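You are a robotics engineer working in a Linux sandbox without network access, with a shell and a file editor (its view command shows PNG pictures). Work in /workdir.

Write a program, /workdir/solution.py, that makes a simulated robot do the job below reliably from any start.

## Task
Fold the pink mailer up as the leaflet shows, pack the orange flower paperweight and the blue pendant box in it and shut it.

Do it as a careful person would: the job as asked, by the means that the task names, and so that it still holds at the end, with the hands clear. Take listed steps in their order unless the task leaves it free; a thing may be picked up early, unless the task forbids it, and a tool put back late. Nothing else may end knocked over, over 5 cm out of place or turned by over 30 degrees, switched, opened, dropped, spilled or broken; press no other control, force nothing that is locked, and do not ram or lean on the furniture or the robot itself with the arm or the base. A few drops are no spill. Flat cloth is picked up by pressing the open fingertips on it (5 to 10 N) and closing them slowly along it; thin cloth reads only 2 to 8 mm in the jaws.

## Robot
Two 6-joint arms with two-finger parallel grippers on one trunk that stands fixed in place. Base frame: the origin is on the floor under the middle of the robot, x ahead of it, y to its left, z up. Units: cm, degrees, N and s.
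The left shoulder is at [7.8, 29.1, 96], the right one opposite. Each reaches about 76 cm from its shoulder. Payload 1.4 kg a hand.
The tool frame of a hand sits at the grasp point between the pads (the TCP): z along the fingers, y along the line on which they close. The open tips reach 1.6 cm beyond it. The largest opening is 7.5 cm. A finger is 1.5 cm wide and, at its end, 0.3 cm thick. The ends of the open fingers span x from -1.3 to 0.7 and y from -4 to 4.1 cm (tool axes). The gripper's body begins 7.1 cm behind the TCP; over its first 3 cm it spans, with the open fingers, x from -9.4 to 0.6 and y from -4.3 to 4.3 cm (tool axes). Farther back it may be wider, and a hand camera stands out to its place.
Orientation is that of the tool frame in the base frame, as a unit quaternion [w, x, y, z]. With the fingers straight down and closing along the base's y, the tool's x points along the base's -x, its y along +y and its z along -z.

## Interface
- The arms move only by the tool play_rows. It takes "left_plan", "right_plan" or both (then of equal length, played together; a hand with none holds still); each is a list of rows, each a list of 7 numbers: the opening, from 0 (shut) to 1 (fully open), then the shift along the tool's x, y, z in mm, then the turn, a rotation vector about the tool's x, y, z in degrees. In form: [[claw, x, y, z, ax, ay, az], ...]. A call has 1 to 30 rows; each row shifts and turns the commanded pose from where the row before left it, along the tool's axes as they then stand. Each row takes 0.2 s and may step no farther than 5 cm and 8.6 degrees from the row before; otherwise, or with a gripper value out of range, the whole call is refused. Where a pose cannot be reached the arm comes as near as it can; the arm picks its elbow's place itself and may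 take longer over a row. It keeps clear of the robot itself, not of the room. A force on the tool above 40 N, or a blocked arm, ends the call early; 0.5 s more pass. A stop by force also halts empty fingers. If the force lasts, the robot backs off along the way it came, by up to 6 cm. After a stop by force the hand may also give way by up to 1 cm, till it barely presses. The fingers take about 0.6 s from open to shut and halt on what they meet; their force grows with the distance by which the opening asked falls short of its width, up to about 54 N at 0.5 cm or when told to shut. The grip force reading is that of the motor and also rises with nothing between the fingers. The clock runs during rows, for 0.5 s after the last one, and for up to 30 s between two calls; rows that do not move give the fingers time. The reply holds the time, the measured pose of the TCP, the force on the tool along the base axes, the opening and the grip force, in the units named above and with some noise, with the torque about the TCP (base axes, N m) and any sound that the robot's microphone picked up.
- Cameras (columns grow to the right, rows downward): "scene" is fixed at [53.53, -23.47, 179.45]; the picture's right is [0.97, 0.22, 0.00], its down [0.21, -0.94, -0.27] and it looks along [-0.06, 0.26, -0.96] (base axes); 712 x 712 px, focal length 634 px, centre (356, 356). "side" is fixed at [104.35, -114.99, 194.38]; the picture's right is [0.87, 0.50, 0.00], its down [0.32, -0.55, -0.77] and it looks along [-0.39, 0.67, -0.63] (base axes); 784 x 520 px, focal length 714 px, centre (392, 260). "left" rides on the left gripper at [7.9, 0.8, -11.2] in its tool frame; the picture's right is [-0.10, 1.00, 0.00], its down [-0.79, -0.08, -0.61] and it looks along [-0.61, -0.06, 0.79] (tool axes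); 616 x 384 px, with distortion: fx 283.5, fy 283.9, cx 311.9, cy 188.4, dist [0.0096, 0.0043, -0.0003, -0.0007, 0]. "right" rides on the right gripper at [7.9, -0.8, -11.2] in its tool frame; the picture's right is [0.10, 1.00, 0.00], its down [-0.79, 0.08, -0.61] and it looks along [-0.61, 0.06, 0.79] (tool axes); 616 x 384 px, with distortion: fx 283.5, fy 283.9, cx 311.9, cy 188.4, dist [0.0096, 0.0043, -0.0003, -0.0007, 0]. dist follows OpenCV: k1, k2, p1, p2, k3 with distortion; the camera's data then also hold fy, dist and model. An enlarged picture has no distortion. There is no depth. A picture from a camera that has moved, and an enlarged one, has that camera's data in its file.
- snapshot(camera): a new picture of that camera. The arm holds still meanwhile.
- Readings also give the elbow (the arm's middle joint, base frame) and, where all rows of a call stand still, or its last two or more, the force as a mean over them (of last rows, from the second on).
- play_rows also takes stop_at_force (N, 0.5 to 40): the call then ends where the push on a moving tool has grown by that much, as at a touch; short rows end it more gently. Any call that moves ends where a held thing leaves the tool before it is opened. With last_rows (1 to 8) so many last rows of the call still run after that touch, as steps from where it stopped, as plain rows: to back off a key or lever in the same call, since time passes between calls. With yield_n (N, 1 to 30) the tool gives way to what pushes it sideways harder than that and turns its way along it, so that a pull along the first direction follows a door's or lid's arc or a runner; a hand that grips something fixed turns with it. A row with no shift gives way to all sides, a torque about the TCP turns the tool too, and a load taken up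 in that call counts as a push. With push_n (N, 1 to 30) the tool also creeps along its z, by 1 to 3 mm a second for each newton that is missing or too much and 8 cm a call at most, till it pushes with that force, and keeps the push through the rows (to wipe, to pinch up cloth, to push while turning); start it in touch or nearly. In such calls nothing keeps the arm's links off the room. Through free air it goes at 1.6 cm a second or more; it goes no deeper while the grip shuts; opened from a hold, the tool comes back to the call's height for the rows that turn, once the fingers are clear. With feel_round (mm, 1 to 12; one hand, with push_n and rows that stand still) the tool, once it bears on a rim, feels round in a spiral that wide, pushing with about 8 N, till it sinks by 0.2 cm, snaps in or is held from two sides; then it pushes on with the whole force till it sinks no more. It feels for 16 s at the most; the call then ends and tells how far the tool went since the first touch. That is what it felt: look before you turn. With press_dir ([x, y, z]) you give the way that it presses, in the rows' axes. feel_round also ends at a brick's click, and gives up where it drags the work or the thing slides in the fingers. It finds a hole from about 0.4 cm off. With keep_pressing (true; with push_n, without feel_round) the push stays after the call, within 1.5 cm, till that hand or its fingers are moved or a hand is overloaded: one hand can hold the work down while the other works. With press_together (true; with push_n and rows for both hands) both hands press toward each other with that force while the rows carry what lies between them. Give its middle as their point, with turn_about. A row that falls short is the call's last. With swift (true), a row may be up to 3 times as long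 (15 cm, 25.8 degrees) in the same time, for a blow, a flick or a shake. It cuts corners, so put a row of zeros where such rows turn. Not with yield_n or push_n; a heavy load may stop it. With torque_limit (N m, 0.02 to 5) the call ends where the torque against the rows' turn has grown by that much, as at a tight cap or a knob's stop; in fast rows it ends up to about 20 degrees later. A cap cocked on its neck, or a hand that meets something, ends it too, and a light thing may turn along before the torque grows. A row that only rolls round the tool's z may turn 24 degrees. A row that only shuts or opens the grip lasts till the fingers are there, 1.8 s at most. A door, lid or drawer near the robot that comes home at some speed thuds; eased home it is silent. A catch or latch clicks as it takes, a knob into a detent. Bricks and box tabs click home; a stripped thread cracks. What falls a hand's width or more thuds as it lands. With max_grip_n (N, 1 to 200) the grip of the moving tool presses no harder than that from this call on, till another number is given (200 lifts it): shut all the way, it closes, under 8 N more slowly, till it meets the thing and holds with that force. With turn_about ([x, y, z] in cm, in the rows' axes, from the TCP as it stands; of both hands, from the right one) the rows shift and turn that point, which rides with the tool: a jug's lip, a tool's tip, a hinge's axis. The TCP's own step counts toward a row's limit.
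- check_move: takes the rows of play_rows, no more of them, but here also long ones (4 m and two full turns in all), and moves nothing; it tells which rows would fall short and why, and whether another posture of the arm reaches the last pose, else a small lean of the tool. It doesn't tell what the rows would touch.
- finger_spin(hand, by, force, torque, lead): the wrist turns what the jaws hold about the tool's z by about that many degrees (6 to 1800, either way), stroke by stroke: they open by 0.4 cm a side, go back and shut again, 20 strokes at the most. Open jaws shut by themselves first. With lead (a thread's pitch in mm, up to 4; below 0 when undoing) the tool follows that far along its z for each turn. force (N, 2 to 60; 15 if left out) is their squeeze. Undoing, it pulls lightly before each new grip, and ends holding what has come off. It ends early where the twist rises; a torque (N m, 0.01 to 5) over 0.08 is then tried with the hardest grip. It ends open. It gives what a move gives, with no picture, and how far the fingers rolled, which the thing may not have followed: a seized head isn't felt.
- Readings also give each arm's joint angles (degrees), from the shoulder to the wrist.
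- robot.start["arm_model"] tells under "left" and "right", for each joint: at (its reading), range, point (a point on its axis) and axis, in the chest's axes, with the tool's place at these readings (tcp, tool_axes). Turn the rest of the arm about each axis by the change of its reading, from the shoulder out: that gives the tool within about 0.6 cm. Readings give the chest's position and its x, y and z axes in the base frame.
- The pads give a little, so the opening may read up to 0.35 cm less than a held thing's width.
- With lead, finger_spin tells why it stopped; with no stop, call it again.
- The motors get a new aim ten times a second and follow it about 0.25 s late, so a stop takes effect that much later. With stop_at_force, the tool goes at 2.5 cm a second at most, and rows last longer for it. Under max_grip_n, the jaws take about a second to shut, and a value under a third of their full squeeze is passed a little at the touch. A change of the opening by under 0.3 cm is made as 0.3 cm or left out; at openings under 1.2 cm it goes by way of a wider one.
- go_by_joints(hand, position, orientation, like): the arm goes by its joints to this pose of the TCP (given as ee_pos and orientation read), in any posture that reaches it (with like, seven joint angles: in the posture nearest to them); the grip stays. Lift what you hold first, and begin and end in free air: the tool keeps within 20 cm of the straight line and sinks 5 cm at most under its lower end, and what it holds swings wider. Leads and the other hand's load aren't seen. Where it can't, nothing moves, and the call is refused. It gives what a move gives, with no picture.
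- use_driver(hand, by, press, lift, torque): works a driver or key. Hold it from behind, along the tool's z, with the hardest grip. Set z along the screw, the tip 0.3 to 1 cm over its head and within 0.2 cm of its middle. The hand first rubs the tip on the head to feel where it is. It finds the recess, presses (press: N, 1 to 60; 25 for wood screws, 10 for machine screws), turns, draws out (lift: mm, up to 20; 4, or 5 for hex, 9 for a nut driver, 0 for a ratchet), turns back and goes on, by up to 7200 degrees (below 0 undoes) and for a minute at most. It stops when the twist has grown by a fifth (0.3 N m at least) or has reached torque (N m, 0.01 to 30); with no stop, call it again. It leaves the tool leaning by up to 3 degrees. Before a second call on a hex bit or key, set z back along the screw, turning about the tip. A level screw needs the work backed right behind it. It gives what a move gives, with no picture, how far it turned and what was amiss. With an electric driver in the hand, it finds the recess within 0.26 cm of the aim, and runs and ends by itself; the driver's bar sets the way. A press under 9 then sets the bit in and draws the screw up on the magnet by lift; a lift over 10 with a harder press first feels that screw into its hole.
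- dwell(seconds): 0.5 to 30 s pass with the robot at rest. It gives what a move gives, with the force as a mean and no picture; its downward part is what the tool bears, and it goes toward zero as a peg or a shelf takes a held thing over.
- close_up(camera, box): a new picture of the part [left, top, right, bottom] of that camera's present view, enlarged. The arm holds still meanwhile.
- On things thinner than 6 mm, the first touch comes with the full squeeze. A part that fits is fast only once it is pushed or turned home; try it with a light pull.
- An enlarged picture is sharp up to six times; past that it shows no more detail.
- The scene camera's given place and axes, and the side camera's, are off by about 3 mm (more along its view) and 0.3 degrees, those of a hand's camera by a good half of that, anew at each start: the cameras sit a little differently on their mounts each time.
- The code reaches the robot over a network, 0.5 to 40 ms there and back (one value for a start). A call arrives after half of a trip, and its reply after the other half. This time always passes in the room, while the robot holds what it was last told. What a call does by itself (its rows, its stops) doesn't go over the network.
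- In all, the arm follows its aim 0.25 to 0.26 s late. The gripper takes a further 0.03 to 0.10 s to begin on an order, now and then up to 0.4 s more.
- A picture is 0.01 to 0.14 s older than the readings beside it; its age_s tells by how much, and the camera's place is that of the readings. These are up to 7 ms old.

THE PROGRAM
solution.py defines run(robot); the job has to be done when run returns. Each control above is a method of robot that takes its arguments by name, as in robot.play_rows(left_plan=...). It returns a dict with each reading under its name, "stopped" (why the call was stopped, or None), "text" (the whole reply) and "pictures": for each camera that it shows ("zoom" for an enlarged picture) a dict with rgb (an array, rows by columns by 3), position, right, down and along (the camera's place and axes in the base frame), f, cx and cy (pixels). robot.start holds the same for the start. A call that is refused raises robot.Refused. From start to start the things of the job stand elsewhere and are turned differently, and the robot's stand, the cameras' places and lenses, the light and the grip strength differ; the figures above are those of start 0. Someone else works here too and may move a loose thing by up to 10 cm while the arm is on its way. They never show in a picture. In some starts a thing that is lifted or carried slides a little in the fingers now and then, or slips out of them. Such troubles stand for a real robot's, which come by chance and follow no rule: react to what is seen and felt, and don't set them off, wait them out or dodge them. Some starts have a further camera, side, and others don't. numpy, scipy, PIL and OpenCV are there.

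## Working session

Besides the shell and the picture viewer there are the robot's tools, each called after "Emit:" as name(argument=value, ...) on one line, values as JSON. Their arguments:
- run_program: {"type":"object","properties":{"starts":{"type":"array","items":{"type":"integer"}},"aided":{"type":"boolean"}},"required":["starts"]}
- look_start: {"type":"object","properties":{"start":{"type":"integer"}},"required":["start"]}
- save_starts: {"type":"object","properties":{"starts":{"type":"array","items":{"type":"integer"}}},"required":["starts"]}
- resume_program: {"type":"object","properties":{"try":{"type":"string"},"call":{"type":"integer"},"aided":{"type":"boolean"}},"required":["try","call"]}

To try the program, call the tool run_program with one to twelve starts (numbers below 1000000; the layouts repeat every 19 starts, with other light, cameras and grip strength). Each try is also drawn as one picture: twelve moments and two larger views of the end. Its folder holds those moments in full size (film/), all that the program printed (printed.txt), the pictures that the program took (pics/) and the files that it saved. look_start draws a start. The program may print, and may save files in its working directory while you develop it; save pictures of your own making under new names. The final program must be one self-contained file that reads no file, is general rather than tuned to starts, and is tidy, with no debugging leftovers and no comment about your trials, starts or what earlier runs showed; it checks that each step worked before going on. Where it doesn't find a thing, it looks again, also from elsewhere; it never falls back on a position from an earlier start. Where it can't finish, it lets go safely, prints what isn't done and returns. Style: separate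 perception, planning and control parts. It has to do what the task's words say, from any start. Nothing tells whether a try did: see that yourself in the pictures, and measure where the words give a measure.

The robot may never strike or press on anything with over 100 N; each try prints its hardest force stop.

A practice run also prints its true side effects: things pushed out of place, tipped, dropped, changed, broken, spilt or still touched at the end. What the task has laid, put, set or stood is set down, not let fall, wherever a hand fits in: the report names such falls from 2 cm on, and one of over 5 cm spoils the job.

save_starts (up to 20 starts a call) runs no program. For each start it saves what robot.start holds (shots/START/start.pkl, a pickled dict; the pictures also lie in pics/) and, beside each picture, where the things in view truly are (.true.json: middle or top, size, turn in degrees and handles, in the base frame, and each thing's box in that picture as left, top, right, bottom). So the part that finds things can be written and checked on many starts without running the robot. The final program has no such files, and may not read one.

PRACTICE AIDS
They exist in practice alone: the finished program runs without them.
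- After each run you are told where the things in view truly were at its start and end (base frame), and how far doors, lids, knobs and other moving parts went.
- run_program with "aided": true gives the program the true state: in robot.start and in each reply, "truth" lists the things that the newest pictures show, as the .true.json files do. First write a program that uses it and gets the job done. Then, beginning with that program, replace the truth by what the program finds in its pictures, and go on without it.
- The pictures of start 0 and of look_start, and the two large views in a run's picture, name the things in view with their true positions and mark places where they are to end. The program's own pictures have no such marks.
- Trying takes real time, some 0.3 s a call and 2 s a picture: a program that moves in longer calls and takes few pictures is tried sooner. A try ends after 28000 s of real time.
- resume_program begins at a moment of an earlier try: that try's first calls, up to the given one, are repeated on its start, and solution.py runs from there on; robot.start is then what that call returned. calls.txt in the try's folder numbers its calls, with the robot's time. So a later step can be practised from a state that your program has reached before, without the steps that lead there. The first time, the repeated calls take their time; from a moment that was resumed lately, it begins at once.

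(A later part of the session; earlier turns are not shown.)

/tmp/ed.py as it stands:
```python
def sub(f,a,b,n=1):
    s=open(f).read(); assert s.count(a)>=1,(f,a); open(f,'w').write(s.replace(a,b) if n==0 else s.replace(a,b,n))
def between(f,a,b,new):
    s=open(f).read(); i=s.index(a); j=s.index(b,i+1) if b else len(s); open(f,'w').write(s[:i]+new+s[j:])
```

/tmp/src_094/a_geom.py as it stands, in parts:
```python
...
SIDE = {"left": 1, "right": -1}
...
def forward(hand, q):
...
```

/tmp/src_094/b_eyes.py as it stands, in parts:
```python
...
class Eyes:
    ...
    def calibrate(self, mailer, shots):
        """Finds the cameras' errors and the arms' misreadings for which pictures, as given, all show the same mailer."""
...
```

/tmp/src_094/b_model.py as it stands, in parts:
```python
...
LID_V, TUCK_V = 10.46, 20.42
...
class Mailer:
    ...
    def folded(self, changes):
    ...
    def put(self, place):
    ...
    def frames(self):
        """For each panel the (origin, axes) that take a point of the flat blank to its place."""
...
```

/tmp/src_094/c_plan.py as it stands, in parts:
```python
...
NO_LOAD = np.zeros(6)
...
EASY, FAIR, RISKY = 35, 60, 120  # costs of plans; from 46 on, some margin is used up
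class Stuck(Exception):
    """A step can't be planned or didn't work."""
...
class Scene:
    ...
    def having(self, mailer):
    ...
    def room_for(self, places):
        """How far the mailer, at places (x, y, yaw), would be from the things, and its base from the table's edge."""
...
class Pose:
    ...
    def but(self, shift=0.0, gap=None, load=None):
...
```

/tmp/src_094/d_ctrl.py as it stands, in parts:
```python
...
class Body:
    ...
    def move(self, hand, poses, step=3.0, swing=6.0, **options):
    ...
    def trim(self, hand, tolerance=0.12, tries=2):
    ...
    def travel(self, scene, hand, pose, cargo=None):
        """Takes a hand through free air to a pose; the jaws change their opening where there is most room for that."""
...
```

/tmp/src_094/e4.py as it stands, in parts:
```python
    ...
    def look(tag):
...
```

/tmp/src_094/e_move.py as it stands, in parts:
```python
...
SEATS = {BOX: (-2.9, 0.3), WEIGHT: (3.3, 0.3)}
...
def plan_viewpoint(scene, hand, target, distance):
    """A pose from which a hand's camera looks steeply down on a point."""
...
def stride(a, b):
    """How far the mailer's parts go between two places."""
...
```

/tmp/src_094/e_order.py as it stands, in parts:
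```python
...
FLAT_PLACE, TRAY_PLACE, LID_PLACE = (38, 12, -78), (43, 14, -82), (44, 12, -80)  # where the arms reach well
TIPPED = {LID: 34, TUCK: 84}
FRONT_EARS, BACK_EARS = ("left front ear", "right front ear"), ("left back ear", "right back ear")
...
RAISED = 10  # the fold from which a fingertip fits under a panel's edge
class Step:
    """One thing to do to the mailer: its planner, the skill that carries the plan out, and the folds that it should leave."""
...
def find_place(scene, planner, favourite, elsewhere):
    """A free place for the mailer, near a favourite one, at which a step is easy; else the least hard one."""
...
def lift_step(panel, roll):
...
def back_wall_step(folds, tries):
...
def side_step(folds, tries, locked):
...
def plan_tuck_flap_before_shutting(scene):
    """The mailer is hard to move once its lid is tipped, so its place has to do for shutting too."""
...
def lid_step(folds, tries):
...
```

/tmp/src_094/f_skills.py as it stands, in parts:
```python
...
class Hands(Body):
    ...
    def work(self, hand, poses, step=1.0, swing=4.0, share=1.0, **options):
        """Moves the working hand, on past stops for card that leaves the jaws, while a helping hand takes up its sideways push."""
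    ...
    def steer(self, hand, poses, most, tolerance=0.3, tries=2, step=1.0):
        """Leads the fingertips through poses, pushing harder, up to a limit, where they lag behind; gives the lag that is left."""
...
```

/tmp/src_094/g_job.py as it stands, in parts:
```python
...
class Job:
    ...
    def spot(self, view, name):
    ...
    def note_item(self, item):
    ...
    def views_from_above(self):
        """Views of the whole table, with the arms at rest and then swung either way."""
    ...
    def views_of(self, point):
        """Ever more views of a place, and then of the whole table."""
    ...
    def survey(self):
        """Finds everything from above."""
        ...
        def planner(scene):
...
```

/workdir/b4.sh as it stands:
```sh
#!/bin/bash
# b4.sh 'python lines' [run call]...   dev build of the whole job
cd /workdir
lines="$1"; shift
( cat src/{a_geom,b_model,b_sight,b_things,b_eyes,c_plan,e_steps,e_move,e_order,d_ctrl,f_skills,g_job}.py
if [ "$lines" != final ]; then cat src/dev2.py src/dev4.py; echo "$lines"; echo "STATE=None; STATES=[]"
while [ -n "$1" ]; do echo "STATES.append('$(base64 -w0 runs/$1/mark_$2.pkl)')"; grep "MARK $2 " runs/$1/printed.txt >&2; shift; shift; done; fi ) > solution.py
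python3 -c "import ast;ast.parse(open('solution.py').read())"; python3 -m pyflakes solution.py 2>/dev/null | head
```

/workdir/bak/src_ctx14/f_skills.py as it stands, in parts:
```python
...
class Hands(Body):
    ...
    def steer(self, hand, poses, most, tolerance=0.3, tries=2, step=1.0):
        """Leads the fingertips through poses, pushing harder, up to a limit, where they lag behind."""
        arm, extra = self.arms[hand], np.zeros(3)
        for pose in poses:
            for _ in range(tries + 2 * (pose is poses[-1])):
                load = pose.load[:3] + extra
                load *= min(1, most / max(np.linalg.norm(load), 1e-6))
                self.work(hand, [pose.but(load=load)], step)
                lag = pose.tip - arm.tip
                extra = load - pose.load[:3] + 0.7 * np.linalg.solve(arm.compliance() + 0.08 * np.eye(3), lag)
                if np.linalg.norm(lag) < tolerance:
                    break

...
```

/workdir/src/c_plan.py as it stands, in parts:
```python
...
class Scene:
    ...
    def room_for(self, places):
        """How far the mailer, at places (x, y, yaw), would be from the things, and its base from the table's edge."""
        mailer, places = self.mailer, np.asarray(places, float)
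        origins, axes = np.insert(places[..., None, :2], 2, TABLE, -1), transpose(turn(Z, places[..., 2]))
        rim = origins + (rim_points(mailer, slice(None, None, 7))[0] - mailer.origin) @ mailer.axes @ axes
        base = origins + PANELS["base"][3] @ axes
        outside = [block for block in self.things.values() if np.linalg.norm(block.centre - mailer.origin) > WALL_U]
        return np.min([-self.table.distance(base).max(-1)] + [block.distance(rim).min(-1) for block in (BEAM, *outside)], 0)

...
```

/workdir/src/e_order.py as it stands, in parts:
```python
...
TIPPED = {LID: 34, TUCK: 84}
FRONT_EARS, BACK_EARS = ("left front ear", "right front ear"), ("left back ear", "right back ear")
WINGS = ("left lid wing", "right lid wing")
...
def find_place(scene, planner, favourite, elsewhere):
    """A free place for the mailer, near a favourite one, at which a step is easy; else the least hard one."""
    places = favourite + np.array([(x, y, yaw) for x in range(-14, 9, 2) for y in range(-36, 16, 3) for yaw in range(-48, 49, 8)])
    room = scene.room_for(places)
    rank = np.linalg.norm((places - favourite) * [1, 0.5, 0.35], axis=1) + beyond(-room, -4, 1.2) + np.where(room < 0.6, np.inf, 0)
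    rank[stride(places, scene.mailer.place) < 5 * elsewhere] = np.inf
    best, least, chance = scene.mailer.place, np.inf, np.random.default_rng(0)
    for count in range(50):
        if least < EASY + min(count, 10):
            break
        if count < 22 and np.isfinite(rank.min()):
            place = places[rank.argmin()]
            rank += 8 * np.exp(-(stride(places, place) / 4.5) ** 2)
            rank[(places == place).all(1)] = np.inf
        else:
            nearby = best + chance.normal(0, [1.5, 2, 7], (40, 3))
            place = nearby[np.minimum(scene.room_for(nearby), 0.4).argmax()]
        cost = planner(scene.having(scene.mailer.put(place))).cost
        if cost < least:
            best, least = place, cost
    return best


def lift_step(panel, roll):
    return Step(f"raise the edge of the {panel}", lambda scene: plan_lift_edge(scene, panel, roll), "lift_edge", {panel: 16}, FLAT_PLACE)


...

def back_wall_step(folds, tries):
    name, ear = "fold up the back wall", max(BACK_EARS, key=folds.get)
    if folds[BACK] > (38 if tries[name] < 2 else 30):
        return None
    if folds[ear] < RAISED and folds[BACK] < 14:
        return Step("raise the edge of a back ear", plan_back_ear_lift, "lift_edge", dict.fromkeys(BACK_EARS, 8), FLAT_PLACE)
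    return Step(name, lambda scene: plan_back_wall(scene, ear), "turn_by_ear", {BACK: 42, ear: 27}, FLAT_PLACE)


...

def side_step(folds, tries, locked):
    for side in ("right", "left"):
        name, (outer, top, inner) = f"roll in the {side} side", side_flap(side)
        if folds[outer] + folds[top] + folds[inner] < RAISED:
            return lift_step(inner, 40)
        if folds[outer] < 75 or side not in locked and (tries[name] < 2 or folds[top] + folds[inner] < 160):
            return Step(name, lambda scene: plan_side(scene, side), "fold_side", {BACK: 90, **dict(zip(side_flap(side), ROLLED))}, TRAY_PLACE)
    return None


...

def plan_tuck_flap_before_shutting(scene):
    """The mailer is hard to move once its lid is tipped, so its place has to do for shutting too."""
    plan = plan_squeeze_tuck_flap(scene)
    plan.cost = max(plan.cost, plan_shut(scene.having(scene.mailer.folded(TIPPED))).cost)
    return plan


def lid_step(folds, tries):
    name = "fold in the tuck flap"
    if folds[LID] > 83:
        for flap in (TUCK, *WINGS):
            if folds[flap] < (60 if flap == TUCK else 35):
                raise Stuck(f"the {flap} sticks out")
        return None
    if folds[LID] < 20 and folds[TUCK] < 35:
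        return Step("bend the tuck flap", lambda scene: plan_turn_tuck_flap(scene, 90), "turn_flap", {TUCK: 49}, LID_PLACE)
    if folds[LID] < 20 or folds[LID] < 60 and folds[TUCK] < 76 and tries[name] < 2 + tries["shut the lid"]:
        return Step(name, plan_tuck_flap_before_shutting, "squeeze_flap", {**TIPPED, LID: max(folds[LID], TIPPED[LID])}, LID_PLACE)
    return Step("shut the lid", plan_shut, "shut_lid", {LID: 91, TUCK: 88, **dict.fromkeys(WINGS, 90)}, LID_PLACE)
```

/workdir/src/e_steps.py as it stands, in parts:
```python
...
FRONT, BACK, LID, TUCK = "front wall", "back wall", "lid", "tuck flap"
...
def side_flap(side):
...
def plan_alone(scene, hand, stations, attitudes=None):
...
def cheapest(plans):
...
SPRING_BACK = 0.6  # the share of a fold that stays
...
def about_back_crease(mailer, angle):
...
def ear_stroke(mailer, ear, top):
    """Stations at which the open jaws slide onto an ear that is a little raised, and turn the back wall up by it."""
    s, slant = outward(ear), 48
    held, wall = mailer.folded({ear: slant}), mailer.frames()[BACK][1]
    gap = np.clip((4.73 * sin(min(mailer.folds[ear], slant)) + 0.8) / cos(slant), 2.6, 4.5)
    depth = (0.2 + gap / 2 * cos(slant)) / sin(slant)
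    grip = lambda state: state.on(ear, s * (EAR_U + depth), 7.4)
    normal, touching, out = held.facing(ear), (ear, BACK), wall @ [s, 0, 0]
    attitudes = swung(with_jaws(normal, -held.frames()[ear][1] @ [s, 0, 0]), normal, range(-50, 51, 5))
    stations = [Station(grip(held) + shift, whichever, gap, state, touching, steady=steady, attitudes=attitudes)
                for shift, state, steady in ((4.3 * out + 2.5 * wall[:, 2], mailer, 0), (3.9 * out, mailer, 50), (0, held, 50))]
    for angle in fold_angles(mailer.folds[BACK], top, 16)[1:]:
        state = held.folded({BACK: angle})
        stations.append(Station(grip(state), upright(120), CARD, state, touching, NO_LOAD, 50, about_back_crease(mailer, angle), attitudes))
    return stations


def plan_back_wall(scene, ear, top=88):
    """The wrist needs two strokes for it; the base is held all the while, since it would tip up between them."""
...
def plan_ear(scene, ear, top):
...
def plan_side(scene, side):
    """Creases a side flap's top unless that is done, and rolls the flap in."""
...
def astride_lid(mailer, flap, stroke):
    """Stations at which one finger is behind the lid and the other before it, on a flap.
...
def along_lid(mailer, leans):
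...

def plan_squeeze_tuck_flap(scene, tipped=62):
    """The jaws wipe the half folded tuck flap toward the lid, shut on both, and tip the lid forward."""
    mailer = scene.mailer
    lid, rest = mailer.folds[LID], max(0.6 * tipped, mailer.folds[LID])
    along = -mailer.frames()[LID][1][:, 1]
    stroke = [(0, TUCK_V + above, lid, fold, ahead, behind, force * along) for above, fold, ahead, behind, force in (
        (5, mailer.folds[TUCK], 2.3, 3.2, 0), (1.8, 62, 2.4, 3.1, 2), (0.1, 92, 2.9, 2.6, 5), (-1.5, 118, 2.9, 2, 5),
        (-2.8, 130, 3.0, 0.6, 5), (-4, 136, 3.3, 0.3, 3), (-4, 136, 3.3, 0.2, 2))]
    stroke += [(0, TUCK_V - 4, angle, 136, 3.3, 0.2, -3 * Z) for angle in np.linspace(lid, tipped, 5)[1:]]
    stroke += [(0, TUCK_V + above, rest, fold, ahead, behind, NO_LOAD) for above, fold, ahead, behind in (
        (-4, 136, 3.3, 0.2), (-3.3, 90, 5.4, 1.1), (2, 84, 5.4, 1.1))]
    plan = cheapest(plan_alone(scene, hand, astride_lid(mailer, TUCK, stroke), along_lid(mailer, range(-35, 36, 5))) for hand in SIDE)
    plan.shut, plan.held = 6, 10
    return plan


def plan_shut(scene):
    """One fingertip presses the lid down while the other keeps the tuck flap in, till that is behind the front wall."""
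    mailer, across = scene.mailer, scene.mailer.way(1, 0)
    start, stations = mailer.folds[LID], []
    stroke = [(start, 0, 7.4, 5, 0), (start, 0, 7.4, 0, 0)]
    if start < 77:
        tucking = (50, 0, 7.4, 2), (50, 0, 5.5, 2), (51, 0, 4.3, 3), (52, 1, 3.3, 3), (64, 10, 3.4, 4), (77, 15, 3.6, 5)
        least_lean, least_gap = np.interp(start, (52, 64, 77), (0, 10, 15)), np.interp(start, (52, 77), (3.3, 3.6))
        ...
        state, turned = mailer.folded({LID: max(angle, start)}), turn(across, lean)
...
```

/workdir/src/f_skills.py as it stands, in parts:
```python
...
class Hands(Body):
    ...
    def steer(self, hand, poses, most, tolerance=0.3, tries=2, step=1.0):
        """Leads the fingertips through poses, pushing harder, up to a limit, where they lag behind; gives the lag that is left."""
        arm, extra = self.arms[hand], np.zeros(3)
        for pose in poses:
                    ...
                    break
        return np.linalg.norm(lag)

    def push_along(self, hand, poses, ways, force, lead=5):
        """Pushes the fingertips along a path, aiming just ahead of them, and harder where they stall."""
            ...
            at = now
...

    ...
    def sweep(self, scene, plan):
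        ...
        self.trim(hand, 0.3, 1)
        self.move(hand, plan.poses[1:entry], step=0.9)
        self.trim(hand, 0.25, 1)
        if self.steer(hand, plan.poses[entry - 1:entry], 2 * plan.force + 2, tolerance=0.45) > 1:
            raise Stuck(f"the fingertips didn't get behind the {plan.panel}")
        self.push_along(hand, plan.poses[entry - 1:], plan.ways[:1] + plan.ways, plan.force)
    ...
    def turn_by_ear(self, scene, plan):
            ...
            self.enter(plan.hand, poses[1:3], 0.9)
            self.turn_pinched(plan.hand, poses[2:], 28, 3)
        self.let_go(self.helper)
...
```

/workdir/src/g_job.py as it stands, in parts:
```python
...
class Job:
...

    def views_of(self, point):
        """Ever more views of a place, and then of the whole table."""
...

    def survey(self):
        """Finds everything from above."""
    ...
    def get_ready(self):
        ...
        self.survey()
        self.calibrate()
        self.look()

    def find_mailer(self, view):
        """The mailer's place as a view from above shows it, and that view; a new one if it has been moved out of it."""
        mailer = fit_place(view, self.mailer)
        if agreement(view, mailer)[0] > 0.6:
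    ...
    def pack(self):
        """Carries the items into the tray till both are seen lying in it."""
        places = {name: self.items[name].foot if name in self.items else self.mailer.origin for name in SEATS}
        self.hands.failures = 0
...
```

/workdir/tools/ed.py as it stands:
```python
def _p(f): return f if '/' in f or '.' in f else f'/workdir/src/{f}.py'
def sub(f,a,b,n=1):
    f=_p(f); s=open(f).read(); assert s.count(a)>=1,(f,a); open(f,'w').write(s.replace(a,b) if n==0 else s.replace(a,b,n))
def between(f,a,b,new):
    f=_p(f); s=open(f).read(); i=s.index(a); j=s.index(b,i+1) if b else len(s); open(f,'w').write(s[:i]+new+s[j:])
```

View /workdir/pics/m.png

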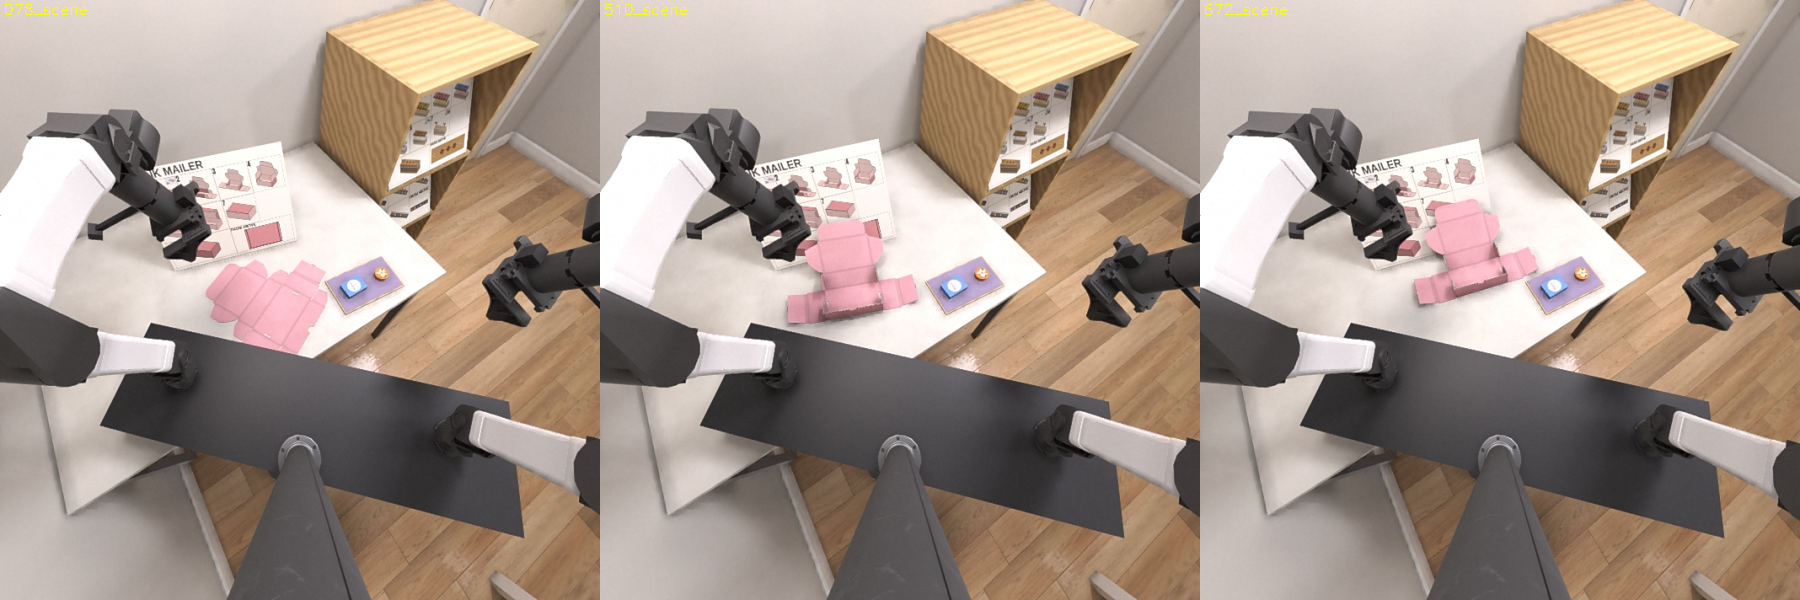

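```bash
cd /workdir && ./py <<'EOF'
from ed import *
# lid: squeeze first, tip afterwards
between('e_steps','def plan_squeeze_tuck_flap(','def plan_shut(','''def plan_squeeze_tuck_flap(scene, tipped=None):
    """The jaws wipe the half folded tuck flap toward the lid and shut on both; then they may tip the lid forward."""
    mailer = scene.mailer
    lid = rest = mailer.folds[LID]
    along = -mailer.frames()[LID][1][:, 1]
    slanting = np.interp(mailer.folds[TUCK], (45, 70), (0.9, 2.3))  # keeps the finger from missing a steep flap's edge
    stroke = [(0, TUCK_V + above, lid, fold, ahead, behind, force * along) for above, fold, ahead, behind, force in (
        (5, mailer.folds[TUCK], slanting, 5.5 - slanting, 0), (1.8, 62, 2.3, 3.2, 2), (0.1, 92, 2.9, 2.6, 5), (-1.5, 118, 2.9, 2, 5),
        (-2.8, 130, 3.0, 0.6, 5), (-4, 136, 3.3, 0.3, 3), (-4, 136, 3.3, 0.2, 2))]
    if tipped:
        stroke += [(0, TUCK_V - 4, angle, 136, 3.3, 0.2, -3 * Z) for angle in np.linspace(lid, tipped, 5)[1:]]
        rest = max(SPRING_BACK * tipped, lid)
    held = len(stroke) - 1
    stroke += [(0, TUCK_V + above, rest, fold, ahead, behind, NO_LOAD) for above, fold, ahead, behind in (
        (-4, 136, 3.3, 0.2), (-3.3, 90, 5.4, 1.1), (2, 84, 5.4, 1.1))]
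    plan = cheapest(plan_alone(scene, hand, astride_lid(mailer, TUCK, stroke), along_lid(mailer, range(-35, 36, 5))) for hand in SIDE)
    plan.shut, plan.held = 6, held
    return plan


''')
between('e_order','def plan_tuck_flap_before_shutting(','def lid_step(','''def plan_tip_lid(scene):
    """The mailer is hard to move once its lid is tipped, so its place has to do for shutting too."""
    plan = plan_squeeze_tuck_flap(scene, 62)
    plan.cost = max(plan.cost, plan_shut(scene.having(scene.mailer.folded(TIPPED))).cost)
    return plan


''')
sub('e_order','''    name = "fold in the tuck flap"
    if folds[LID] > 83:''','''    name = "tip the lid"
    if folds[LID] > 83:''')
sub('e_order','''    if folds[LID] < 20 or folds[LID] < 60 and folds[TUCK] < 76 and tries[name] < 2 + tries["shut the lid"]:
        return Step(name, plan_tuck_flap_before_shutting,''','''    if folds[LID] < 20 and folds[TUCK] < 66:
        return Step("fold in the tuck flap", plan_squeeze_tuck_flap, "squeeze_flap", {TUCK: 78}, LID_PLACE)
    if folds[LID] < 20 or folds[LID] < 60 and (folds[TUCK] < 66 or folds[TUCK] < 76 and tries[name] < 2 + tries["shut the lid"]):
        return Step(name, plan_tip_lid,''')
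# entry of a sweep
sub('f_skills','''        self.move(hand, plan.poses[1:entry], step=0.9)
        self.trim(hand, 0.25, 1)
        if self.steer(hand, plan.poses[entry - 1:entry], 2 * plan.force + 2, tolerance=0.45) > 1:
''','''        if self.slide_in(hand, plan.poses[1:entry], 2 * plan.force + 2) > 0.9:
''')
sub('f_skills','''    def push_along(self''','''    def slide_in(self, hand, poses, most):
        """Slides the fingertips through poses, easing them off the table where they jam on it; gives the lag that is left."""
        arm, load = self.arms[hand], np.zeros(3)
        self.move(hand, poses, step=0.9)
        for _ in range(7):
            lag = poses[-1].tip - arm.tip
            if np.linalg.norm(lag) < 0.45:
                break
            load += lag * [1.1, 1.1, 2.8]
            load *= min(1, most / np.linalg.norm(load))
            self.work(hand, [poses[-1].but(load=load)])
        return np.linalg.norm(poses[-1].tip - arm.tip)

    def push_along(self''')
sub('f_skills','''where they lag behind; gives the lag that is left."""
        arm, extra''','''where they lag behind."""
        arm, extra''')
sub('f_skills','''                    break
        return np.linalg.norm(lag)
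''','''                    break
''')
# back wall
sub('f_skills','poses[2:], 28, 3)','poses[2:], 45, 3)')
sub('e_steps','CARD, state, touching, NO_LOAD, 50, about_back_crease(mailer, angle), attitudes))','CARD, state, touching, -3 * Z, 50, about_back_crease(mailer, angle), attitudes))')
between('e_order','def back_wall_step(','def side_step(','''def back_wall_step(folds, tries, enough=38):
    name, ears = "fold up the back wall", [ear for ear in BACK_EARS if folds[ear] < 55]
    if folds[BACK] > (enough if tries[name] < 3 else 28) or not ears:
        return None
    ear = max(ears, key=folds.get)
    if folds[ear] < RAISED and folds[BACK] < 14:
        return Step("raise the edge of a back ear", plan_back_ear_lift, "lift_edge", dict.fromkeys(BACK_EARS, 8), FLAT_PLACE)
    return Step(name, lambda scene: plan_back_wall(scene, ear), "turn_by_ear", {BACK: 44, ear: 27}, FLAT_PLACE)


def ear_step(folds, tries):
    for side in SIDE:
        if sum(folds[panel] for panel in side_flap(side)) < RAISED:
            return lift_step(side + " inner wall", 40)
    if tries["fold up the back wall"] < 2 and (step := back_wall_step(folds, tries, 30)):
        return step
    for ear in FRONT_EARS + BACK_EARS[::-1]:
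        if folds[ear] < 76:
            name = "fold in the " + ear
            return Step(name, lambda scene: plan_ear(scene, ear, 152 + 4 * min(tries[name], 2)), "sweep", {ear: 89}, TRAY_PLACE)
    return None


''')
# room
sub('c_plan','''        mailer, places = self.mailer, np.asarray(places, float)
''','''        mailer, places = self.mailer, np.asarray(places, float)
        if 30 < mailer.folds["back wall"] < 48:  # the sloping lid gives way upward
            mailer = mailer.folded({"back wall": 48})
''')
# looking for items
between('g_job','    def views_of(self, point):','    def survey(self):','''    def views_of(self, points):
        """Ever more views of some places, and then of the whole table."""
        for point in points:
            yield self.eyes.view("scene", point, 16)
            for hand in SIDE:
                plan = plan_viewpoint(self.scene, hand, point, 30)
                if plan.cost < FAIR:
                    with suppress(Stuck):
                        self.hands.travel(self.scene, hand, plan.poses[0])
                    view = self.eyes.view(hand)
                    self.hands.rest(self.scene)
                    yield view
        yield from self.views_from_above()

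    def locate(self, name, near=None):
        """Looks for an item, near a place, on the board and in the mailer, till it is seen."""
        points = [near, self.board and self.board.foot, self.mailer.origin]
        for view in self.views_of(point for point in points if point is not None):
            if self.note_item(self.spot(view, name)):
                self.hands.rest(self.scene)
                return self.items[name]
        self.hands.rest(self.scene)
        raise Stuck(f"the {name} isn't to be seen")

''')
sub('g_job','''        self.calibrate()
        self.look()
''','''        self.calibrate()
        for name in SEATS.keys() - self.items.keys():
            with suppress(Stuck):
                self.locate(name)
        self.look()
''')
sub('g_job','places = {name: self.items[name].foot if name in self.items else self.mailer.origin for name in SEATS}','places = {name: self.items[name].foot if name in self.items else None for name in SEATS}')
EOF
cat src/e_move.py | sed -n 1,192p
```

```text
# ============================================================================ planning: looking, moving the mailer, packing

HAND_CAMERA, HAND_SIGHT = np.array([7.9, 0, -11.2]) - TIP, np.array([-0.38, 0, 0.92])  # the sight line passes above the fingers
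PRESS_SPOTS = {"base": (0, 0), LID: (0, 15.5), FRONT: (0, -7.7), "left outer wall": (-11.5, 0), "right outer wall": (11.5, 0),
               "left inner wall": (-17, 0), "right inner wall": (17, 0)}
SEATS = {BOX: (-2.9, 0.3), WEIGHT: (3.3, 0.3)}
DRAG_PRESS = 8
CARRYING = 7.2  # the height of a carried thing's foot


def plan_viewpoint(scene, hand, target, distance):
    """A pose from which a hand's camera looks steeply down on a point."""
    place = lambda R: target - R @ (HAND_CAMERA + distance * HAND_SIGHT)
    liking = lambda R: (angle_between(R @ HAND_SIGHT, -Z) / 6) ** 2
    return plan_alone(scene, hand, [Station(place, liking, FULL_GAP)])


def plan_tour(scene, hand, count=7):
    """Poses, as unlike each other as can be, from which a hand's camera sees the flat blank."""
    R = ATTITUDES[angle_between(ATTITUDES @ HAND_SIGHT, -Z) < 48]
    tips = scene.mailer.at(0, 3) + np.random.default_rng(0).uniform(-5, 5, (len(R), 3)) * [1, 1, 0] - R @ (HAND_CAMERA + 28 * HAND_SIGHT)
    q, spare = inverse(hand, tips, R)
    room = scene.clearance(arm_balls(hand, q, FULL_GAP), other=RESTING[OTHER[hand]])
    q = q[(spare > 9) & (room > 2.5) & (tips[:, 2] > TABLE + 8)]
    postures = [REST]
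    while len(postures) <= min(count, len(q)):
        postures.append(q[np.linalg.norm(q[:, None] - postures, axis=-1).min(1).argmax()])
    return [Pose(*forward(hand, posture), FULL_GAP) for posture in sorted(postures[1:], key=lambda posture: -posture[5])]


def stride(a, b):
    """How far the mailer's parts go between two places."""
    return np.linalg.norm((np.asarray(a) - b) * [1, 1, 0.3], axis=-1)


def plan_leg(scene, goal, longest):
    """Places that lead the mailer part of the way to a goal, round the other things."""
    start = scene.mailer.place
    goal = np.r_[goal[:2], start[2] + wrap(goal[2] - start[2])]
    vias = (start + goal) / 2 + np.r_[[[0, 0, 0]], np.random.default_rng(0).normal(0, [6, 7, 18], (160, 3))]
    paths = np.r_[np.linspace(start, vias, 7)[:-1], np.linspace(vias, goal, 7)]
    room = scene.room_for(paths)
    need = np.minimum(np.minimum(room[0] + 0.4 * stride(paths, start), room[-1] + 0.4 * stride(paths, goal)), 2)
    gone = np.cumsum(np.r_[np.zeros((1, len(vias))), stride(paths[1:], paths[:-1])], 0)
    best = (gone[-1] + 6 * np.maximum(need - room, 0).sum(0) + np.maximum(30 - paths[6, :, 0], 0)).argmin()
    length = gone[-1, best] / np.ceil(gone[-1, best] / longest)
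    return np.array([np.interp(np.linspace(0, length, 5), gone[:, best], values) for values in paths[:, best].T]).T


def plan_drag(scene, places):
    """Both hands press on parts of the mailer that lie flat, well apart, and slide it through places."""
    states, courses = [scene.mailer.put(place) for place in places], {hand: [] for hand in SIDE}
    for panel, spot in PRESS_SPOTS.items():
        points = np.array([state.at(*spot, CARD) for state in states])
        if scene.table.distance(points).max() < -2 and scene.mailer.on(panel, *spot)[2] < TABLE + 1.3:
            stations = [Station(on_face(points[0], Z, 2.5), upright(35), touching=tuple(PANELS))]
            stations += [Station(on_face(point, Z), upright(70), 0, state, tuple(PANELS), steady=3).straining(-DRAG_PRESS * Z) for point, state in zip(points, states)]
            for hand in SIDE:
                course = Course(scene, hand, stations, keep=200)
                courses[hand].append((course.best(None, REST), course, np.array(spot)))
    pairs = []
    for (left_cost, left_poses, left_balls), _, left_spot in courses["left"]:
        for (right_cost, *_), course, right_spot in courses["right"]:
            span = np.linalg.norm(left_spot - right_spot)
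            if span > 14 and (states[2].at(*left_spot) - states[2].at(*right_spot))[1] > 0:
                pairs.append((left_cost + 200 / span, right_cost, left_poses, left_balls, course))
    plans = [Plan(np.inf, "left", [])]
    for cost, right_cost, poses, balls, course in sorted(pairs, key=lambda pair: pair[0] + pair[1]):
        if cost + right_cost < cheapest(plans).cost:
            right_cost, right_poses, _ = course.best(balls, REST)
            plans.append(Plan(cost + right_cost, "left", poses, hold_poses=right_poses))
    return cheapest(plans)


def plan_shift(scene, places):
    """One hand takes the mailer through places by its front wall."""
    mailer, plans = scene.mailer, []
    for u in (-3, 3):
        hold = pinching(mailer, FRONT, [(u, -8.3)], [])[0]
        stations = hold.stations + [Station(state.on(FRONT, u, -8.3), whichever, CARD, state, (FRONT,), steady=30, turned=turn(Z, state.yaw - mailer.yaw))
                                    for state in map(mailer.put, places[1:])]
        plans += [plan_alone(scene, hand, stations, hold.attitudes) for hand in SIDE]
    return cheapest(plans)


def plan_pull_out(scene):
    """One hand stops the leaflet, whose stand rests on the blank, while the other slides the blank from under it."""
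    mailer, leaflet = scene.mailer, scene.things["leaflet"]
    rim, (along, inward, up) = rim_points(mailer, slice(None))[0], leaflet.axes.T
    foot, away = leaflet.centre - leaflet.axes @ (leaflet.half * [0, 1, 1]), -np.cross(Z, along)
    caught = rim[leaflet.distance(rim + Z).argmin()]
    ways = turn(Z, np.arange(-45, 46, 15)) @ away
    places = mailer.place + (max((foot - caught) @ away, 0) + 4) * ways / (ways @ away)[:, None]
    end = places[(np.minimum(scene.without("leaflet").room_for(places), 1.5) + 2 * ways @ away).argmax()]
    holds = []
    for beside, height in ((0, 4), (0, 9), (6, 6), (-6, 6)):
        point = foot + along * np.clip((caught - foot) @ along + beside, -19, 19) + height * up
        holds.append(Hold([Station(on_face(point, -inward, gap), whichever, touching=("leaflet",), steady=30) for gap in (3, 0.1)], press=0))
    states, plans = [mailer.put(place) for place in np.linspace(mailer.place, end, 3)], []
    for (rank, spot), hand in product(enumerate([(0, 0), (6, 0), (-6, 0), (11.5, 0), (-11.5, 0)]), SIDE):
        stations = [Station(on_face(state.at(*spot, CARD), Z, height), upright(60), PRESS_GAP, state, tuple(PANELS), -press * Z, 30)
                    for state, height, press in [(mailer, 2.5, 0)] + [(state, 0, 2 * DRAG_PRESS) for state in states]]
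        plans.append(plan_with_help(scene, hand, stations, holds, LEVEL_JAWS))
        plans[-1].cost, plans[-1].end = plans[-1].cost + 3 * rank, end
        if plans[-1].cost < EASY:
            break
    return cheapest(plans)


def plan_move(scene, goal):
    """The next leg of the mailer's way to a place: by its front wall if that stands and can be reached, else by pressing on it."""
    plans = []
    for longest in (16, 8, 4):
        places = plan_leg(scene, goal, longest)
        for planner in (plan_shift, plan_drag) if scene.mailer.folds[FRONT] > 60 else (plan_drag,):
            plans.append(planner(scene, places))
            plans[-1].end = places[-1]
            if plans[-1].cost < FAIR:
                return plans[-1]
    return cheapest(plans)


LEANS = np.arange(-60, 61, 4)
BESIDE_FINGERS = ("board", "base", BOX, WEIGHT, *(name for name in PANELS if name.startswith(("left", "right")) and "wing" not in name))


def grasp_options(scene, hand, foot, yaws, gap, short, tips=(0,)):
    """For each lean of the hand, the cheapest way to hold a thing that stands at a place: costs, attitudes and fingertips.

    The jaws close along one of the yaws, so far short of the thing's middle; tips are angles by which it may be out of level.
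    """
    tips = np.array(tips, float)[:, None]
    R = turn(Z, yaws) @ turn(X, LEANS[:, None, None] + tips) @ with_jaws(X, -Z)[0]
    points = foot + 0.7 * R[..., 2] - short * unit(R[..., 2] * [1, 1, 0]) + (1.1 + short / 6 + 3 * sin(np.abs(tips)))[..., None] * Z
    cost = (tips / 5) ** 2
    for place in (points, points + (TABLE + CARRYING - foot[2]) * Z):
        q, spare = inverse(hand, place, R)
        room = scene.clearance(arm_balls(hand, q, gap), None, BESIDE_FINGERS, RESTING[OTHER[hand]])
        cost = cost + tightness((spare - 7) / 5) + tightness(room) + crowding(scene, place, R, gap)
    best = np.arange(len(LEANS)), *np.unravel_index(cost.reshape(len(LEANS), -1).argmin(1), cost.shape[1:])
    return cost[best], R[best], points[best]


def crowding(scene, points, R, gap):
    """The cost of fingers that come down close to an item that they aren't meant for."""
    fingers = np.array([points + s * (gap / 2 + 0.3) * R[..., 1] for s in (1, -1)])
    return sum(beyond(-scene.things[name].distance(fingers).min(0), -1.2, 0.5) for name in SEATS if name in scene.things)


def plan_carry(scene, item, foot, yaws, askew=0):
    """A hand takes an item, with its jaws askew by an angle, and sets it down at a place, turned to one of some yaws."""
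    others = scene.without(item.name)
    width = 2 * (item.outline @ [cos(askew), sin(askew)]).max() if askew % 90 == 0 else 2 * item.outline[:, 0].max() / cos(askew) + 0.7
    both_ways = lambda yaws: np.r_[yaws, np.add(yaws, 180)] + askew
    own, plans = range(0, 180, 20) if item.name == WEIGHT else [item.yaw], []
    for hand, short in product(SIDE, (0, 2.4) if item.name == BOX and askew == 0 else (0,)):
        up = grasp_options(others, hand, item.foot, both_ways(own), FULL_GAP, short)
        down = grasp_options(others, hand, foot, both_ways(yaws), width + 1, short, (0, -7, 7, -14, 14))
        cost = up[0] + down[0] + (LEANS / 25) ** 2 + 5 * short
        take, put = (Pose(points[cost.argmin()], R[cost.argmin()], FULL_GAP) for _, R, points in (up, down))
        raised = lambda pose, place: pose.but((TABLE + CARRYING - place[2]) * Z)
        plans.append(Plan(cost.min(), hand, [raised(take, item.foot), take, raised(put, foot), put]))
    plan = cheapest(plans)
    corners = (item.corners() - plan.poses[1].tip) @ plan.poses[1].R
    plan.item, plan.foot, plan.others = item, foot, others
    plan.is_held = lambda gap: 2 * item.outline[:, 0].max() - 0.9 < gap < width + 0.9
    plan.cargo = np.linspace(corners, np.roll(corners, 2, 0), 5).reshape(-1, 3)
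    return plan


def plan_packing(scene, item):
    return plan_carry(scene, item, scene.mailer.at(*SEATS[item.name], CARD), [scene.mailer.yaw])


def plan_parking(scene, item):
    """Sets an item down on the table where it is easy to take."""
    spots = np.array([(x, y, TABLE) for x in range(30, 53, 3) for y in range(-42, 43, 3)])
    room = np.min([block.distance(spots + Z) for block in scene.things.values()] + [*scene.mailer.distances(spots + Z).values()], 0)
    cost = beyond(-room, -12, 1.5) + beyond(scene.table.distance(spots), -7, 0.5) + np.abs(spots[:, 0] - 43) / 3 + np.linalg.norm(spots - item.foot, axis=1) / 4
    spot = spots[cost.argmin()]
    facing = np.degrees(np.arctan2(spot[1] - np.copysign(30, spot[1]), spot[0])) - 90
    plans = []
    for askew, doubt in ((0, 0), (12, 5), (-12, 5), (24, 15), (-24, 15), (90, 30))[:6 if item.name == BOX else 1]:
        plans.append(plan_carry(scene, item, spot, facing + np.array([-30, 0, 30]), askew))
        plans[-1].cost += doubt
    plan = cheapest(plans)
    turned = plan.poses[3].R @ plan.poses[1].R.T @ item.axes
    parked = Thing(item.name, spot, np.degrees(np.arctan2(turned[1, 0], turned[0, 0])))
    plan.cost = max(plan.cost, plan_packing(scene, parked).cost) + 15
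    return plan
```

```bash
cd /workdir && ./py <<'EOF'
from ed import *
between('e_order','    best, least, chance = scene.mailer.place','def lift_step(','''    best, least, chance = scene.mailer.place, np.inf, np.random.default_rng(0)
    for count in range(130):
        if least < (EASY + min(count, 10) if count < 50 else FAIR):
            break
        if count % 65 < 25 and np.isfinite(rank.min()):
            place = places[rank.argmin()]
            rank += 8 * np.exp(-(stride(places, place) / 4.5) ** 2)
            rank[(places == place).all(1)] = np.inf
        else:
            nearby = best + chance.normal(0, [1.5, 2, 7], (40, 3))
            place = nearby[np.minimum(scene.room_for(nearby), 0.4).argmax()]
        cost = planner(scene.having(scene.mailer.put(place))).cost + 50 * max(-scene.room_for(place), 0)
        if cost < least:
            best, least = place, cost
    return best


''')
EOF
./b4.sh 'UNTIL=0' && python3 tools/off2.py 9 | tail -3 && ./py 500 <<'EOF'
from lib import *
import time
job=load('094_start53',470); scene=job.scene
for K in (35,45):
  for side in ('right',):
    s=scene.having(scene.mailer.folded({BACK:K})); t=time.time(); p=find_place(s,lambda s:plan_side(s,side),TRAY_PLACE,False); print(K,side,p,plan_side(s.having(s.mailer.put(p)),side).cost,s.room_for(p),time.time()-t)
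job=load('094_start53',980); scene=job.scene
print(plan_squeeze_tuck_flap(scene).cost,plan_tip_lid(scene.having(scene.mailer.folded({TUCK:78}))).cost)
job=load('094_start55',365); scene=job.scene
st=ear_step(scene.mailer.folds,Counter()); print(st.name,st.planner(scene).cost); p=find_place(scene,st.planner,st.place,False); print(p,st.planner(scene.having(scene.mailer.put(p))).cost)
for K in (24,32,40,46):
    s=scene.having(scene.mailer.folded({BACK:K})); f=lambda s:plan_ear(s,'left back ear',152); p=find_place(s,f,TRAY_PLACE,False); print(K,p,f(s.having(s.mailer.put(p))).cost)
EOF
python3 tools/dry.py 9; tail -30 /tmp/dry_9.txt | cut -c1-120
```

```text
cpu 18.8
35 right [ 43  20 -66] 26.703121189432864 0.8289518484560823 3.0276987552642822
45 right [ 43  20 -66] 29.251197381929703 0.8289518484560823 3.1712958812713623
2.018710145366064 8.024572602688846
fold up the back wall 432.83350935061026
[ 34   6 -86] 33.26096089820497
24 [ 32.95  11.58 -39.9 ] 89.34757975245914
32 [ 35   8 -82] 18.130951759492497
40 [ 41  14 -82] 22.020536720610377
46 [ 35   8 -82] 14.38852613115182
  raise the edge of the front wall left 15  cpu 0
  fold up the front wall right 21  cpu 6
Trying to fold up the front wall: the fingertips didn't get behind the front wall
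  fold up the front wall right 21  cpu 6
Trying to fold up the front wall: the fingertips didn't get behind the front wall
   moved [ 41.85  21.46 -85.66] -> [ 40.  12. -78.] goal [ 40  12 -78]
  fold up the front wall right 19  cpu 24
Trying to fold up the front wall: the fingertips didn't get behind the front wall
  fold up the front wall right 19  cpu 7
Trying to fold up the front wall: the fingertips didn't get behind the front wall
   moved [ 40.  12. -78.] -> [ 40.  18. -78.] goal [ 40  18 -78]
  fold up the front wall right 20  cpu 24
Trying to fold up the front wall: the fingertips didn't get behind the front wall
  fold up the front wall right 20  cpu 6
Trying to fold up the front wall: the fingertips didn't get behind the front wall
STUCK fold up the front wall failed to fold up the front wall
END 9 cpu 77
```

```bash
cd /workdir && grep -n "steer\|push_along\|squeeze" tools/dry.py tools/off2.py | cut -c1-220; cat b4.sh
```

```text
tools/dry.py:46:        H.fold_side=fold_side; H.push_along=lambda hand,poses,*a:H.move(hand,poses); H.steer=lambda hand,poses,*a,**k:H.move(hand,poses)
#!/bin/bash
# b4.sh 'python lines' [run call]...   dev build of the whole job
cd /workdir
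lines="$1"; shift
( cat src/{a_geom,b_model,b_sight,b_things,b_eyes,c_plan,e_steps,e_move,e_order,d_ctrl,f_skills,g_job}.py
if [ "$lines" != final ]; then cat src/dev2.py src/dev4.py; echo "$lines"; echo "STATE=None; STATES=[]"
while [ -n "$1" ]; do echo "STATES.append('$(base64 -w0 runs/$1/mark_$2.pkl)')"; grep "MARK $2 " runs/$1/printed.txt >&2; shift; shift; done; fi ) > solution.py
python3 -c "import ast;ast.parse(open('solution.py').read())"; python3 -m pyflakes solution.py 2>/dev/null | head
```

```bash
cd /workdir && sed -i 's/H.steer=lambda hand,poses,\*a,\*\*k:H.move(hand,poses)/H.steer=H.slide_in=lambda hand,poses,*a,**k:H.move(hand,poses) and 0/' tools/dry.py && python3 tools/dry.py 9; tail -22 /tmp/dry_9.txt | cut -c1-100; ./b4.sh "UNTIL=3;TRACE=('turn_by_ear',)" 094_start50 101 094_start55 155
```

```text
  fold in the left front ear left 9  cpu 2
  fold in the right front ear right 8  cpu 2
  fold in the right back ear right 13  cpu 1
  fold in the left back ear left 8  cpu 2
  roll in the right side right 25  cpu 0
  roll in the left side left 27  cpu 0
  orange flower paperweight left 18  cpu 1
   carried to [42.4  18.19 74.3 ] lean 48.0
  blue pendant box right 25  cpu 5
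   carried to [45.  0. 74.] lean 36.0
  blue pendant box left 10  cpu 0
   carried to [41.93 24.37 74.3 ] lean 32.0
  bend the left lid wing left 13  cpu 0
  fold in the left lid wing left 7  cpu 0
   moved [ 41.85  21.46 -85.66] -> [ 44.  12. -80.] goal [ 44  12 -80]
  bend the right lid wing right 22  cpu 1
  fold in the right lid wing right 21  cpu 0
  bend the tuck flap right 21  cpu 0
  fold in the tuck flap left 3  cpu 0
  tip the lid left 6  cpu 0
  shut the lid left 0  cpu 0
END 9 cpu 36MARK 101  stage 2 t 0 real 407
MARK 155  stage 3 t 0 real 466
```

Emit:
resume_program(try="094_start50", call=101, aided=true)

```text
start 50: the program ran to its end; ended at 627 s after 216 calls; force stops 0; side effects: none; picture: runs/095_start50/film.png
truly, at the start (base frame, cm): pink mailer middle [32.3, 10.8, 74.1], turned -57.0 degrees; orange flower paperweight middle [54.6, -11.0, 76.2], turned -41.0 degrees; pink mailer inside top [32.6, 11.1, 74.3], turned -57.0 degrees; blue pendant box middle [61.6, -3.1, 76.1], turned -36.0 degrees; pink mailer left back ear middle [32.7, 24.0, 74.1], turned to 0.0 degrees (shut 90.0, open 0.0); pink mailer back wall middle [38.8, 15.1, 74.1], turned to -0.0 degrees (shut 90.0, open 0.0); pink mailer left outer wall middle [25.9, 20.4, 74.1], turned to -0.0 degrees (shut 90.0, open 0.0); pink mailer left lid wing middle [39.9, 27.4, 74.1], turned to 0.0 degrees (shut 90.0, open 0.0); pink mailer left wall top middle [24.3, 22.9, 74.1], turned to -0.0 degrees (shut 90.0, open 0.0); pink mailer lid middle [45.1, 19.3, 74.1], turned to -0.0 degrees (shut 90.0, open 0.0); pink mailer left inner wall middle [22.7, 25.3, 74.1], turned to -0.0 degrees (shut 90.0, open 0.0); pink mailer left front ear middle [19.9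, 15.6, 74.1], turned to -0.0 degrees (shut 90.0, open 0.0); pink mailer front wall middle [25.8, 6.6, 74.1], turned to 0.0 degrees (shut 90.0, open 0.0); pink mailer right back ear middle [44.6, 6.1, 74.1], turned to 0.0 degrees (shut 90.0, open 0.0); pink mailer tuck flap middle [51.2, 23.4, 74.1], turned to -0.0 degrees (shut 90.0, open 0.0); pink mailer right lid wing middle [50.5, 11.4, 74.1], turned to 0.0 degrees (shut 90.0, open 0.0)
truly, at the end (base frame, cm): pink mailer middle [32.2, 9.6, 74.1], turned -77.0 degrees; orange flower paperweight middle [54.6, -11.0, 76.2], turned -41.0 degrees; pink mailer inside top [32.6, 9.7, 74.3], turned -77.0 degrees; blue pendant box middle [61.6, -3.1, 76.1], turned -36.0 degrees; pink mailer left lid wing middle [41.9, 21.8, 81.6], turned to 0.1 degrees (shut 90.0, open 0.0); pink mailer left inner wall middle [28.1, 26.5, 74.2], turned to -0.0 degrees (shut 90.0, open 0.0); pink mailer left back ear middle [36.4, 21.6, 76.0], turned to 0.0 degrees (shut 90.0, open 0.0); pink mailer left wall top middle [28.8, 23.7, 74.2], turned to 0.1 degrees (shut 90.0, open 0.0); pink mailer left front ear middle [23.6, 18.0, 76.8], turned to -41.3 degrees (shut 90.0, open 0.0); pink mailer tuck flap middle [49.1, 13.7, 86.7], turned to 0.0 degrees (shut 90.0, open 0.0); pink mailer left outer wall middle [29.5, 20.8, 74.2], turned to 0.4 degrees (shut 90.0, open 0.0); mailer leaflet middle [52.2, 44.5, 87.3], turned -52.0 degrees; pink mailer lid middle [44.1, 12.5, 81.5], turned to -0.5 degrees (shut 90.0, open 0.0); pink mailer back wall middle [39.0, 11.2, 76.1], turned to 46.1 degrees (shut 90.0, open 0.0); pink mailer front wall middle [27.4, 8.5, 76.8], turned to 95.2 degrees (shut 90.0, open 0.0); pink mailer right inner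 wall middle [36.2, -7.3, 74.2], turned to 0.0 degrees (shut 90.0, open 0.0)
truly, parts that move: pink mailer left back ear turns from 90 (shut) to 0 (open) degrees: 0 at the start, 0 to 0 on the way, 0 at the end; pink mailer back wall turns from 90 (shut) to 0 (open) degrees: -0 at the start, -0 to 86.5 on the way, 46.1 at the end; pink mailer left outer wall turns from 90 (shut) to 0 (open) degrees: -0 at the start, -0 to 0.4 on the way, 0.4 at the end; pink mailer left lid wing turns from 90 (shut) to 0 (open) degrees: 0 at the start, 0 to 0.1 on the way, 0.1 at the end; pink mailer left wall top turns from 90 (shut) to 0 (open) degrees: -0 at the start, -0 to 0.1 on the way, 0.1 at the end; pink mailer lid turns from 90 (shut) to 0 (open) degrees: -0 at the start, -0.5 to 0.2 on the way, -0.5 at the end; pink mailer left inner wall turns from 90 (shut) to 0 (open) degrees: -0 at the start, -0 to -0 on the way, -0 at the end; pink mailer left front ear turns from 90 (shut) to 0 (open) degrees: -0 at the start, -73.2 to -0 on the way, -41.3 at the end
7
TRUE [ 31.1   8.5 -42. ] FW=20 | err [-0.23  0.19  0.5 ] ROW=-3
MARK 125  stage 2 t 0 real 200
STEP fold up the front wall call 125
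  plan right 17
   in_place [-0.    0.02 -0.  ] 0.93 333
LOOK [ 31.56   8.   -41.5 ] FW=38 BW=-2 L=2 TF=1 RBE=-2 ROW=-3 RWT=2 RIW=2 RLW=-2 LIW=1 LLW=1 cpu 3.6
TRUE [ 31.8   7.8 -42. ] FW=39 | err [-0.24  0.2   0.5 ] ROW=-3
MARK 158  stage 2 t 0 real 274
STEP fold up the front wall call 158
   find_place [ 30  12 -30] cpu 32.4
  move to [ 30  12 -30]
   plan_move (array([ 30.,  12., -30.]), 'left', np.float64(9.3), [array([ 0. , 15.5,  0.3]), array([17.  , -0.  ,  0.36])]) cpu 3.0
   in_place [ 0.    0.01 -0.  ] 0.93 234
LOOK [ 30.83  11.59 -34.01] FW=38 BW=-2 L=2 RBE=-2 ROW=-3 RWT=2 RIW=2 RLW=-1 LLW=1 cpu 1.6
TRUE [ 31.1  11.4 -34. ] FW=39 | err [-0.27  0.19 -0.01] ROW=-3
MARK 168  stage 2 t 0 real 355
  plan right 12
   in_place [ 0.    0.02 -0.01] 0.92 290
LOOK [ 31.39  10.97 -34.05] FW=95 BW=-2 L=2 RFE=-42 RBE=-2 ROW=-3 RWT=2 RIW=1 RLW=-1 LFE=-42 LIW=1 LLW=1 cpu 3.8
TRUE [ 31.6  10.8 -34. ] FW=95 RFE=-41 LFE=-41 | err [-0.21  0.17 -0.05] 
MARK 197  stage 2 t 0 real 430
STAGE fold up the back wall
STEP raise the edge of a back ear call 197
   find_place [ 32   9 -78] cpu 3.1
  move to [ 32   9 -78]
   plan_move (array([ 32.,   9., -78.]), 'right', np.float64(0.2), [array([ 3.  , -4.85,  3.29])]) cpu 0.3
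   in_place [-0.    0.02 -0.02] 0.95 260
LOOK [ 32.15   9.21 -77.5 ] FW=95 BW=-2 L=2 RFE=-42 RBE=-2 ROW=-3 RWT=2 RIW=1 RLW=-1 LFE=-41 cpu 1.5
TRUE [ 32.4   9.  -77. ] FW=94 RFE=-41 LFE=-41 | err [-0.25  0.21 -0.5 ] 
MARK 209  stage 3 t 0 real 471
  plan left 25
   in_place [0.   0.   0.04] 0.95 267
LOOK [ 32.12   9.79 -77.04] FW=95 BW=-1 L=2 RFE=-42 RBE=17 ROW=-2 RWT=2 RIW=1 LFE=-41 LWT=-1 cpu 2.9
TRUE [ 32.4   9.6 -77. ] FW=94 RFE=-41 RBE=17 LFE=-41 | err [-0.28  0.19 -0.04] 
MARK 222  stage 3 t 0 real 513
STEP fold up the back wall call 222
  plan right 25
   in_place [-0.    0.02  0.03] 0.95 330
LOOK [ 32.04   9.81 -76.18] FW=95 BW=37 RFE=-42 RBE=29 ROW=-2 RWT=2 RIW=1 LFE=-41 LOW=1 LWT=-1 cpu 4.2
TRUE [ 32.3   9.7 -76. ] FW=95 BW=37 RFE=-41 RBE=29 LFE=-41 | err [-0.26  0.11 -0.18] 
MARK 276  stage 3 t 0 real 690
STEP fold up the back wall call 276
  plan right 14
   in_place [-0.   -0.01  0.02] 0.95 254
LOOK [ 31.92   9.74 -76.58] FW=96 BW=46 RFE=-41 RBE=29 ROW=-2 RWT=2 RIW=1 LFE=-41 LOW=1 LWT=-1 cpu 4.1
TRUE [ 32.2   9.6 -77. ] FW=95 BW=46 RFE=-41 RBE=29 LFE=-41 | err [-0.28  0.14  0.42] 
MARK 317  stage 3 t 0 real 797
```

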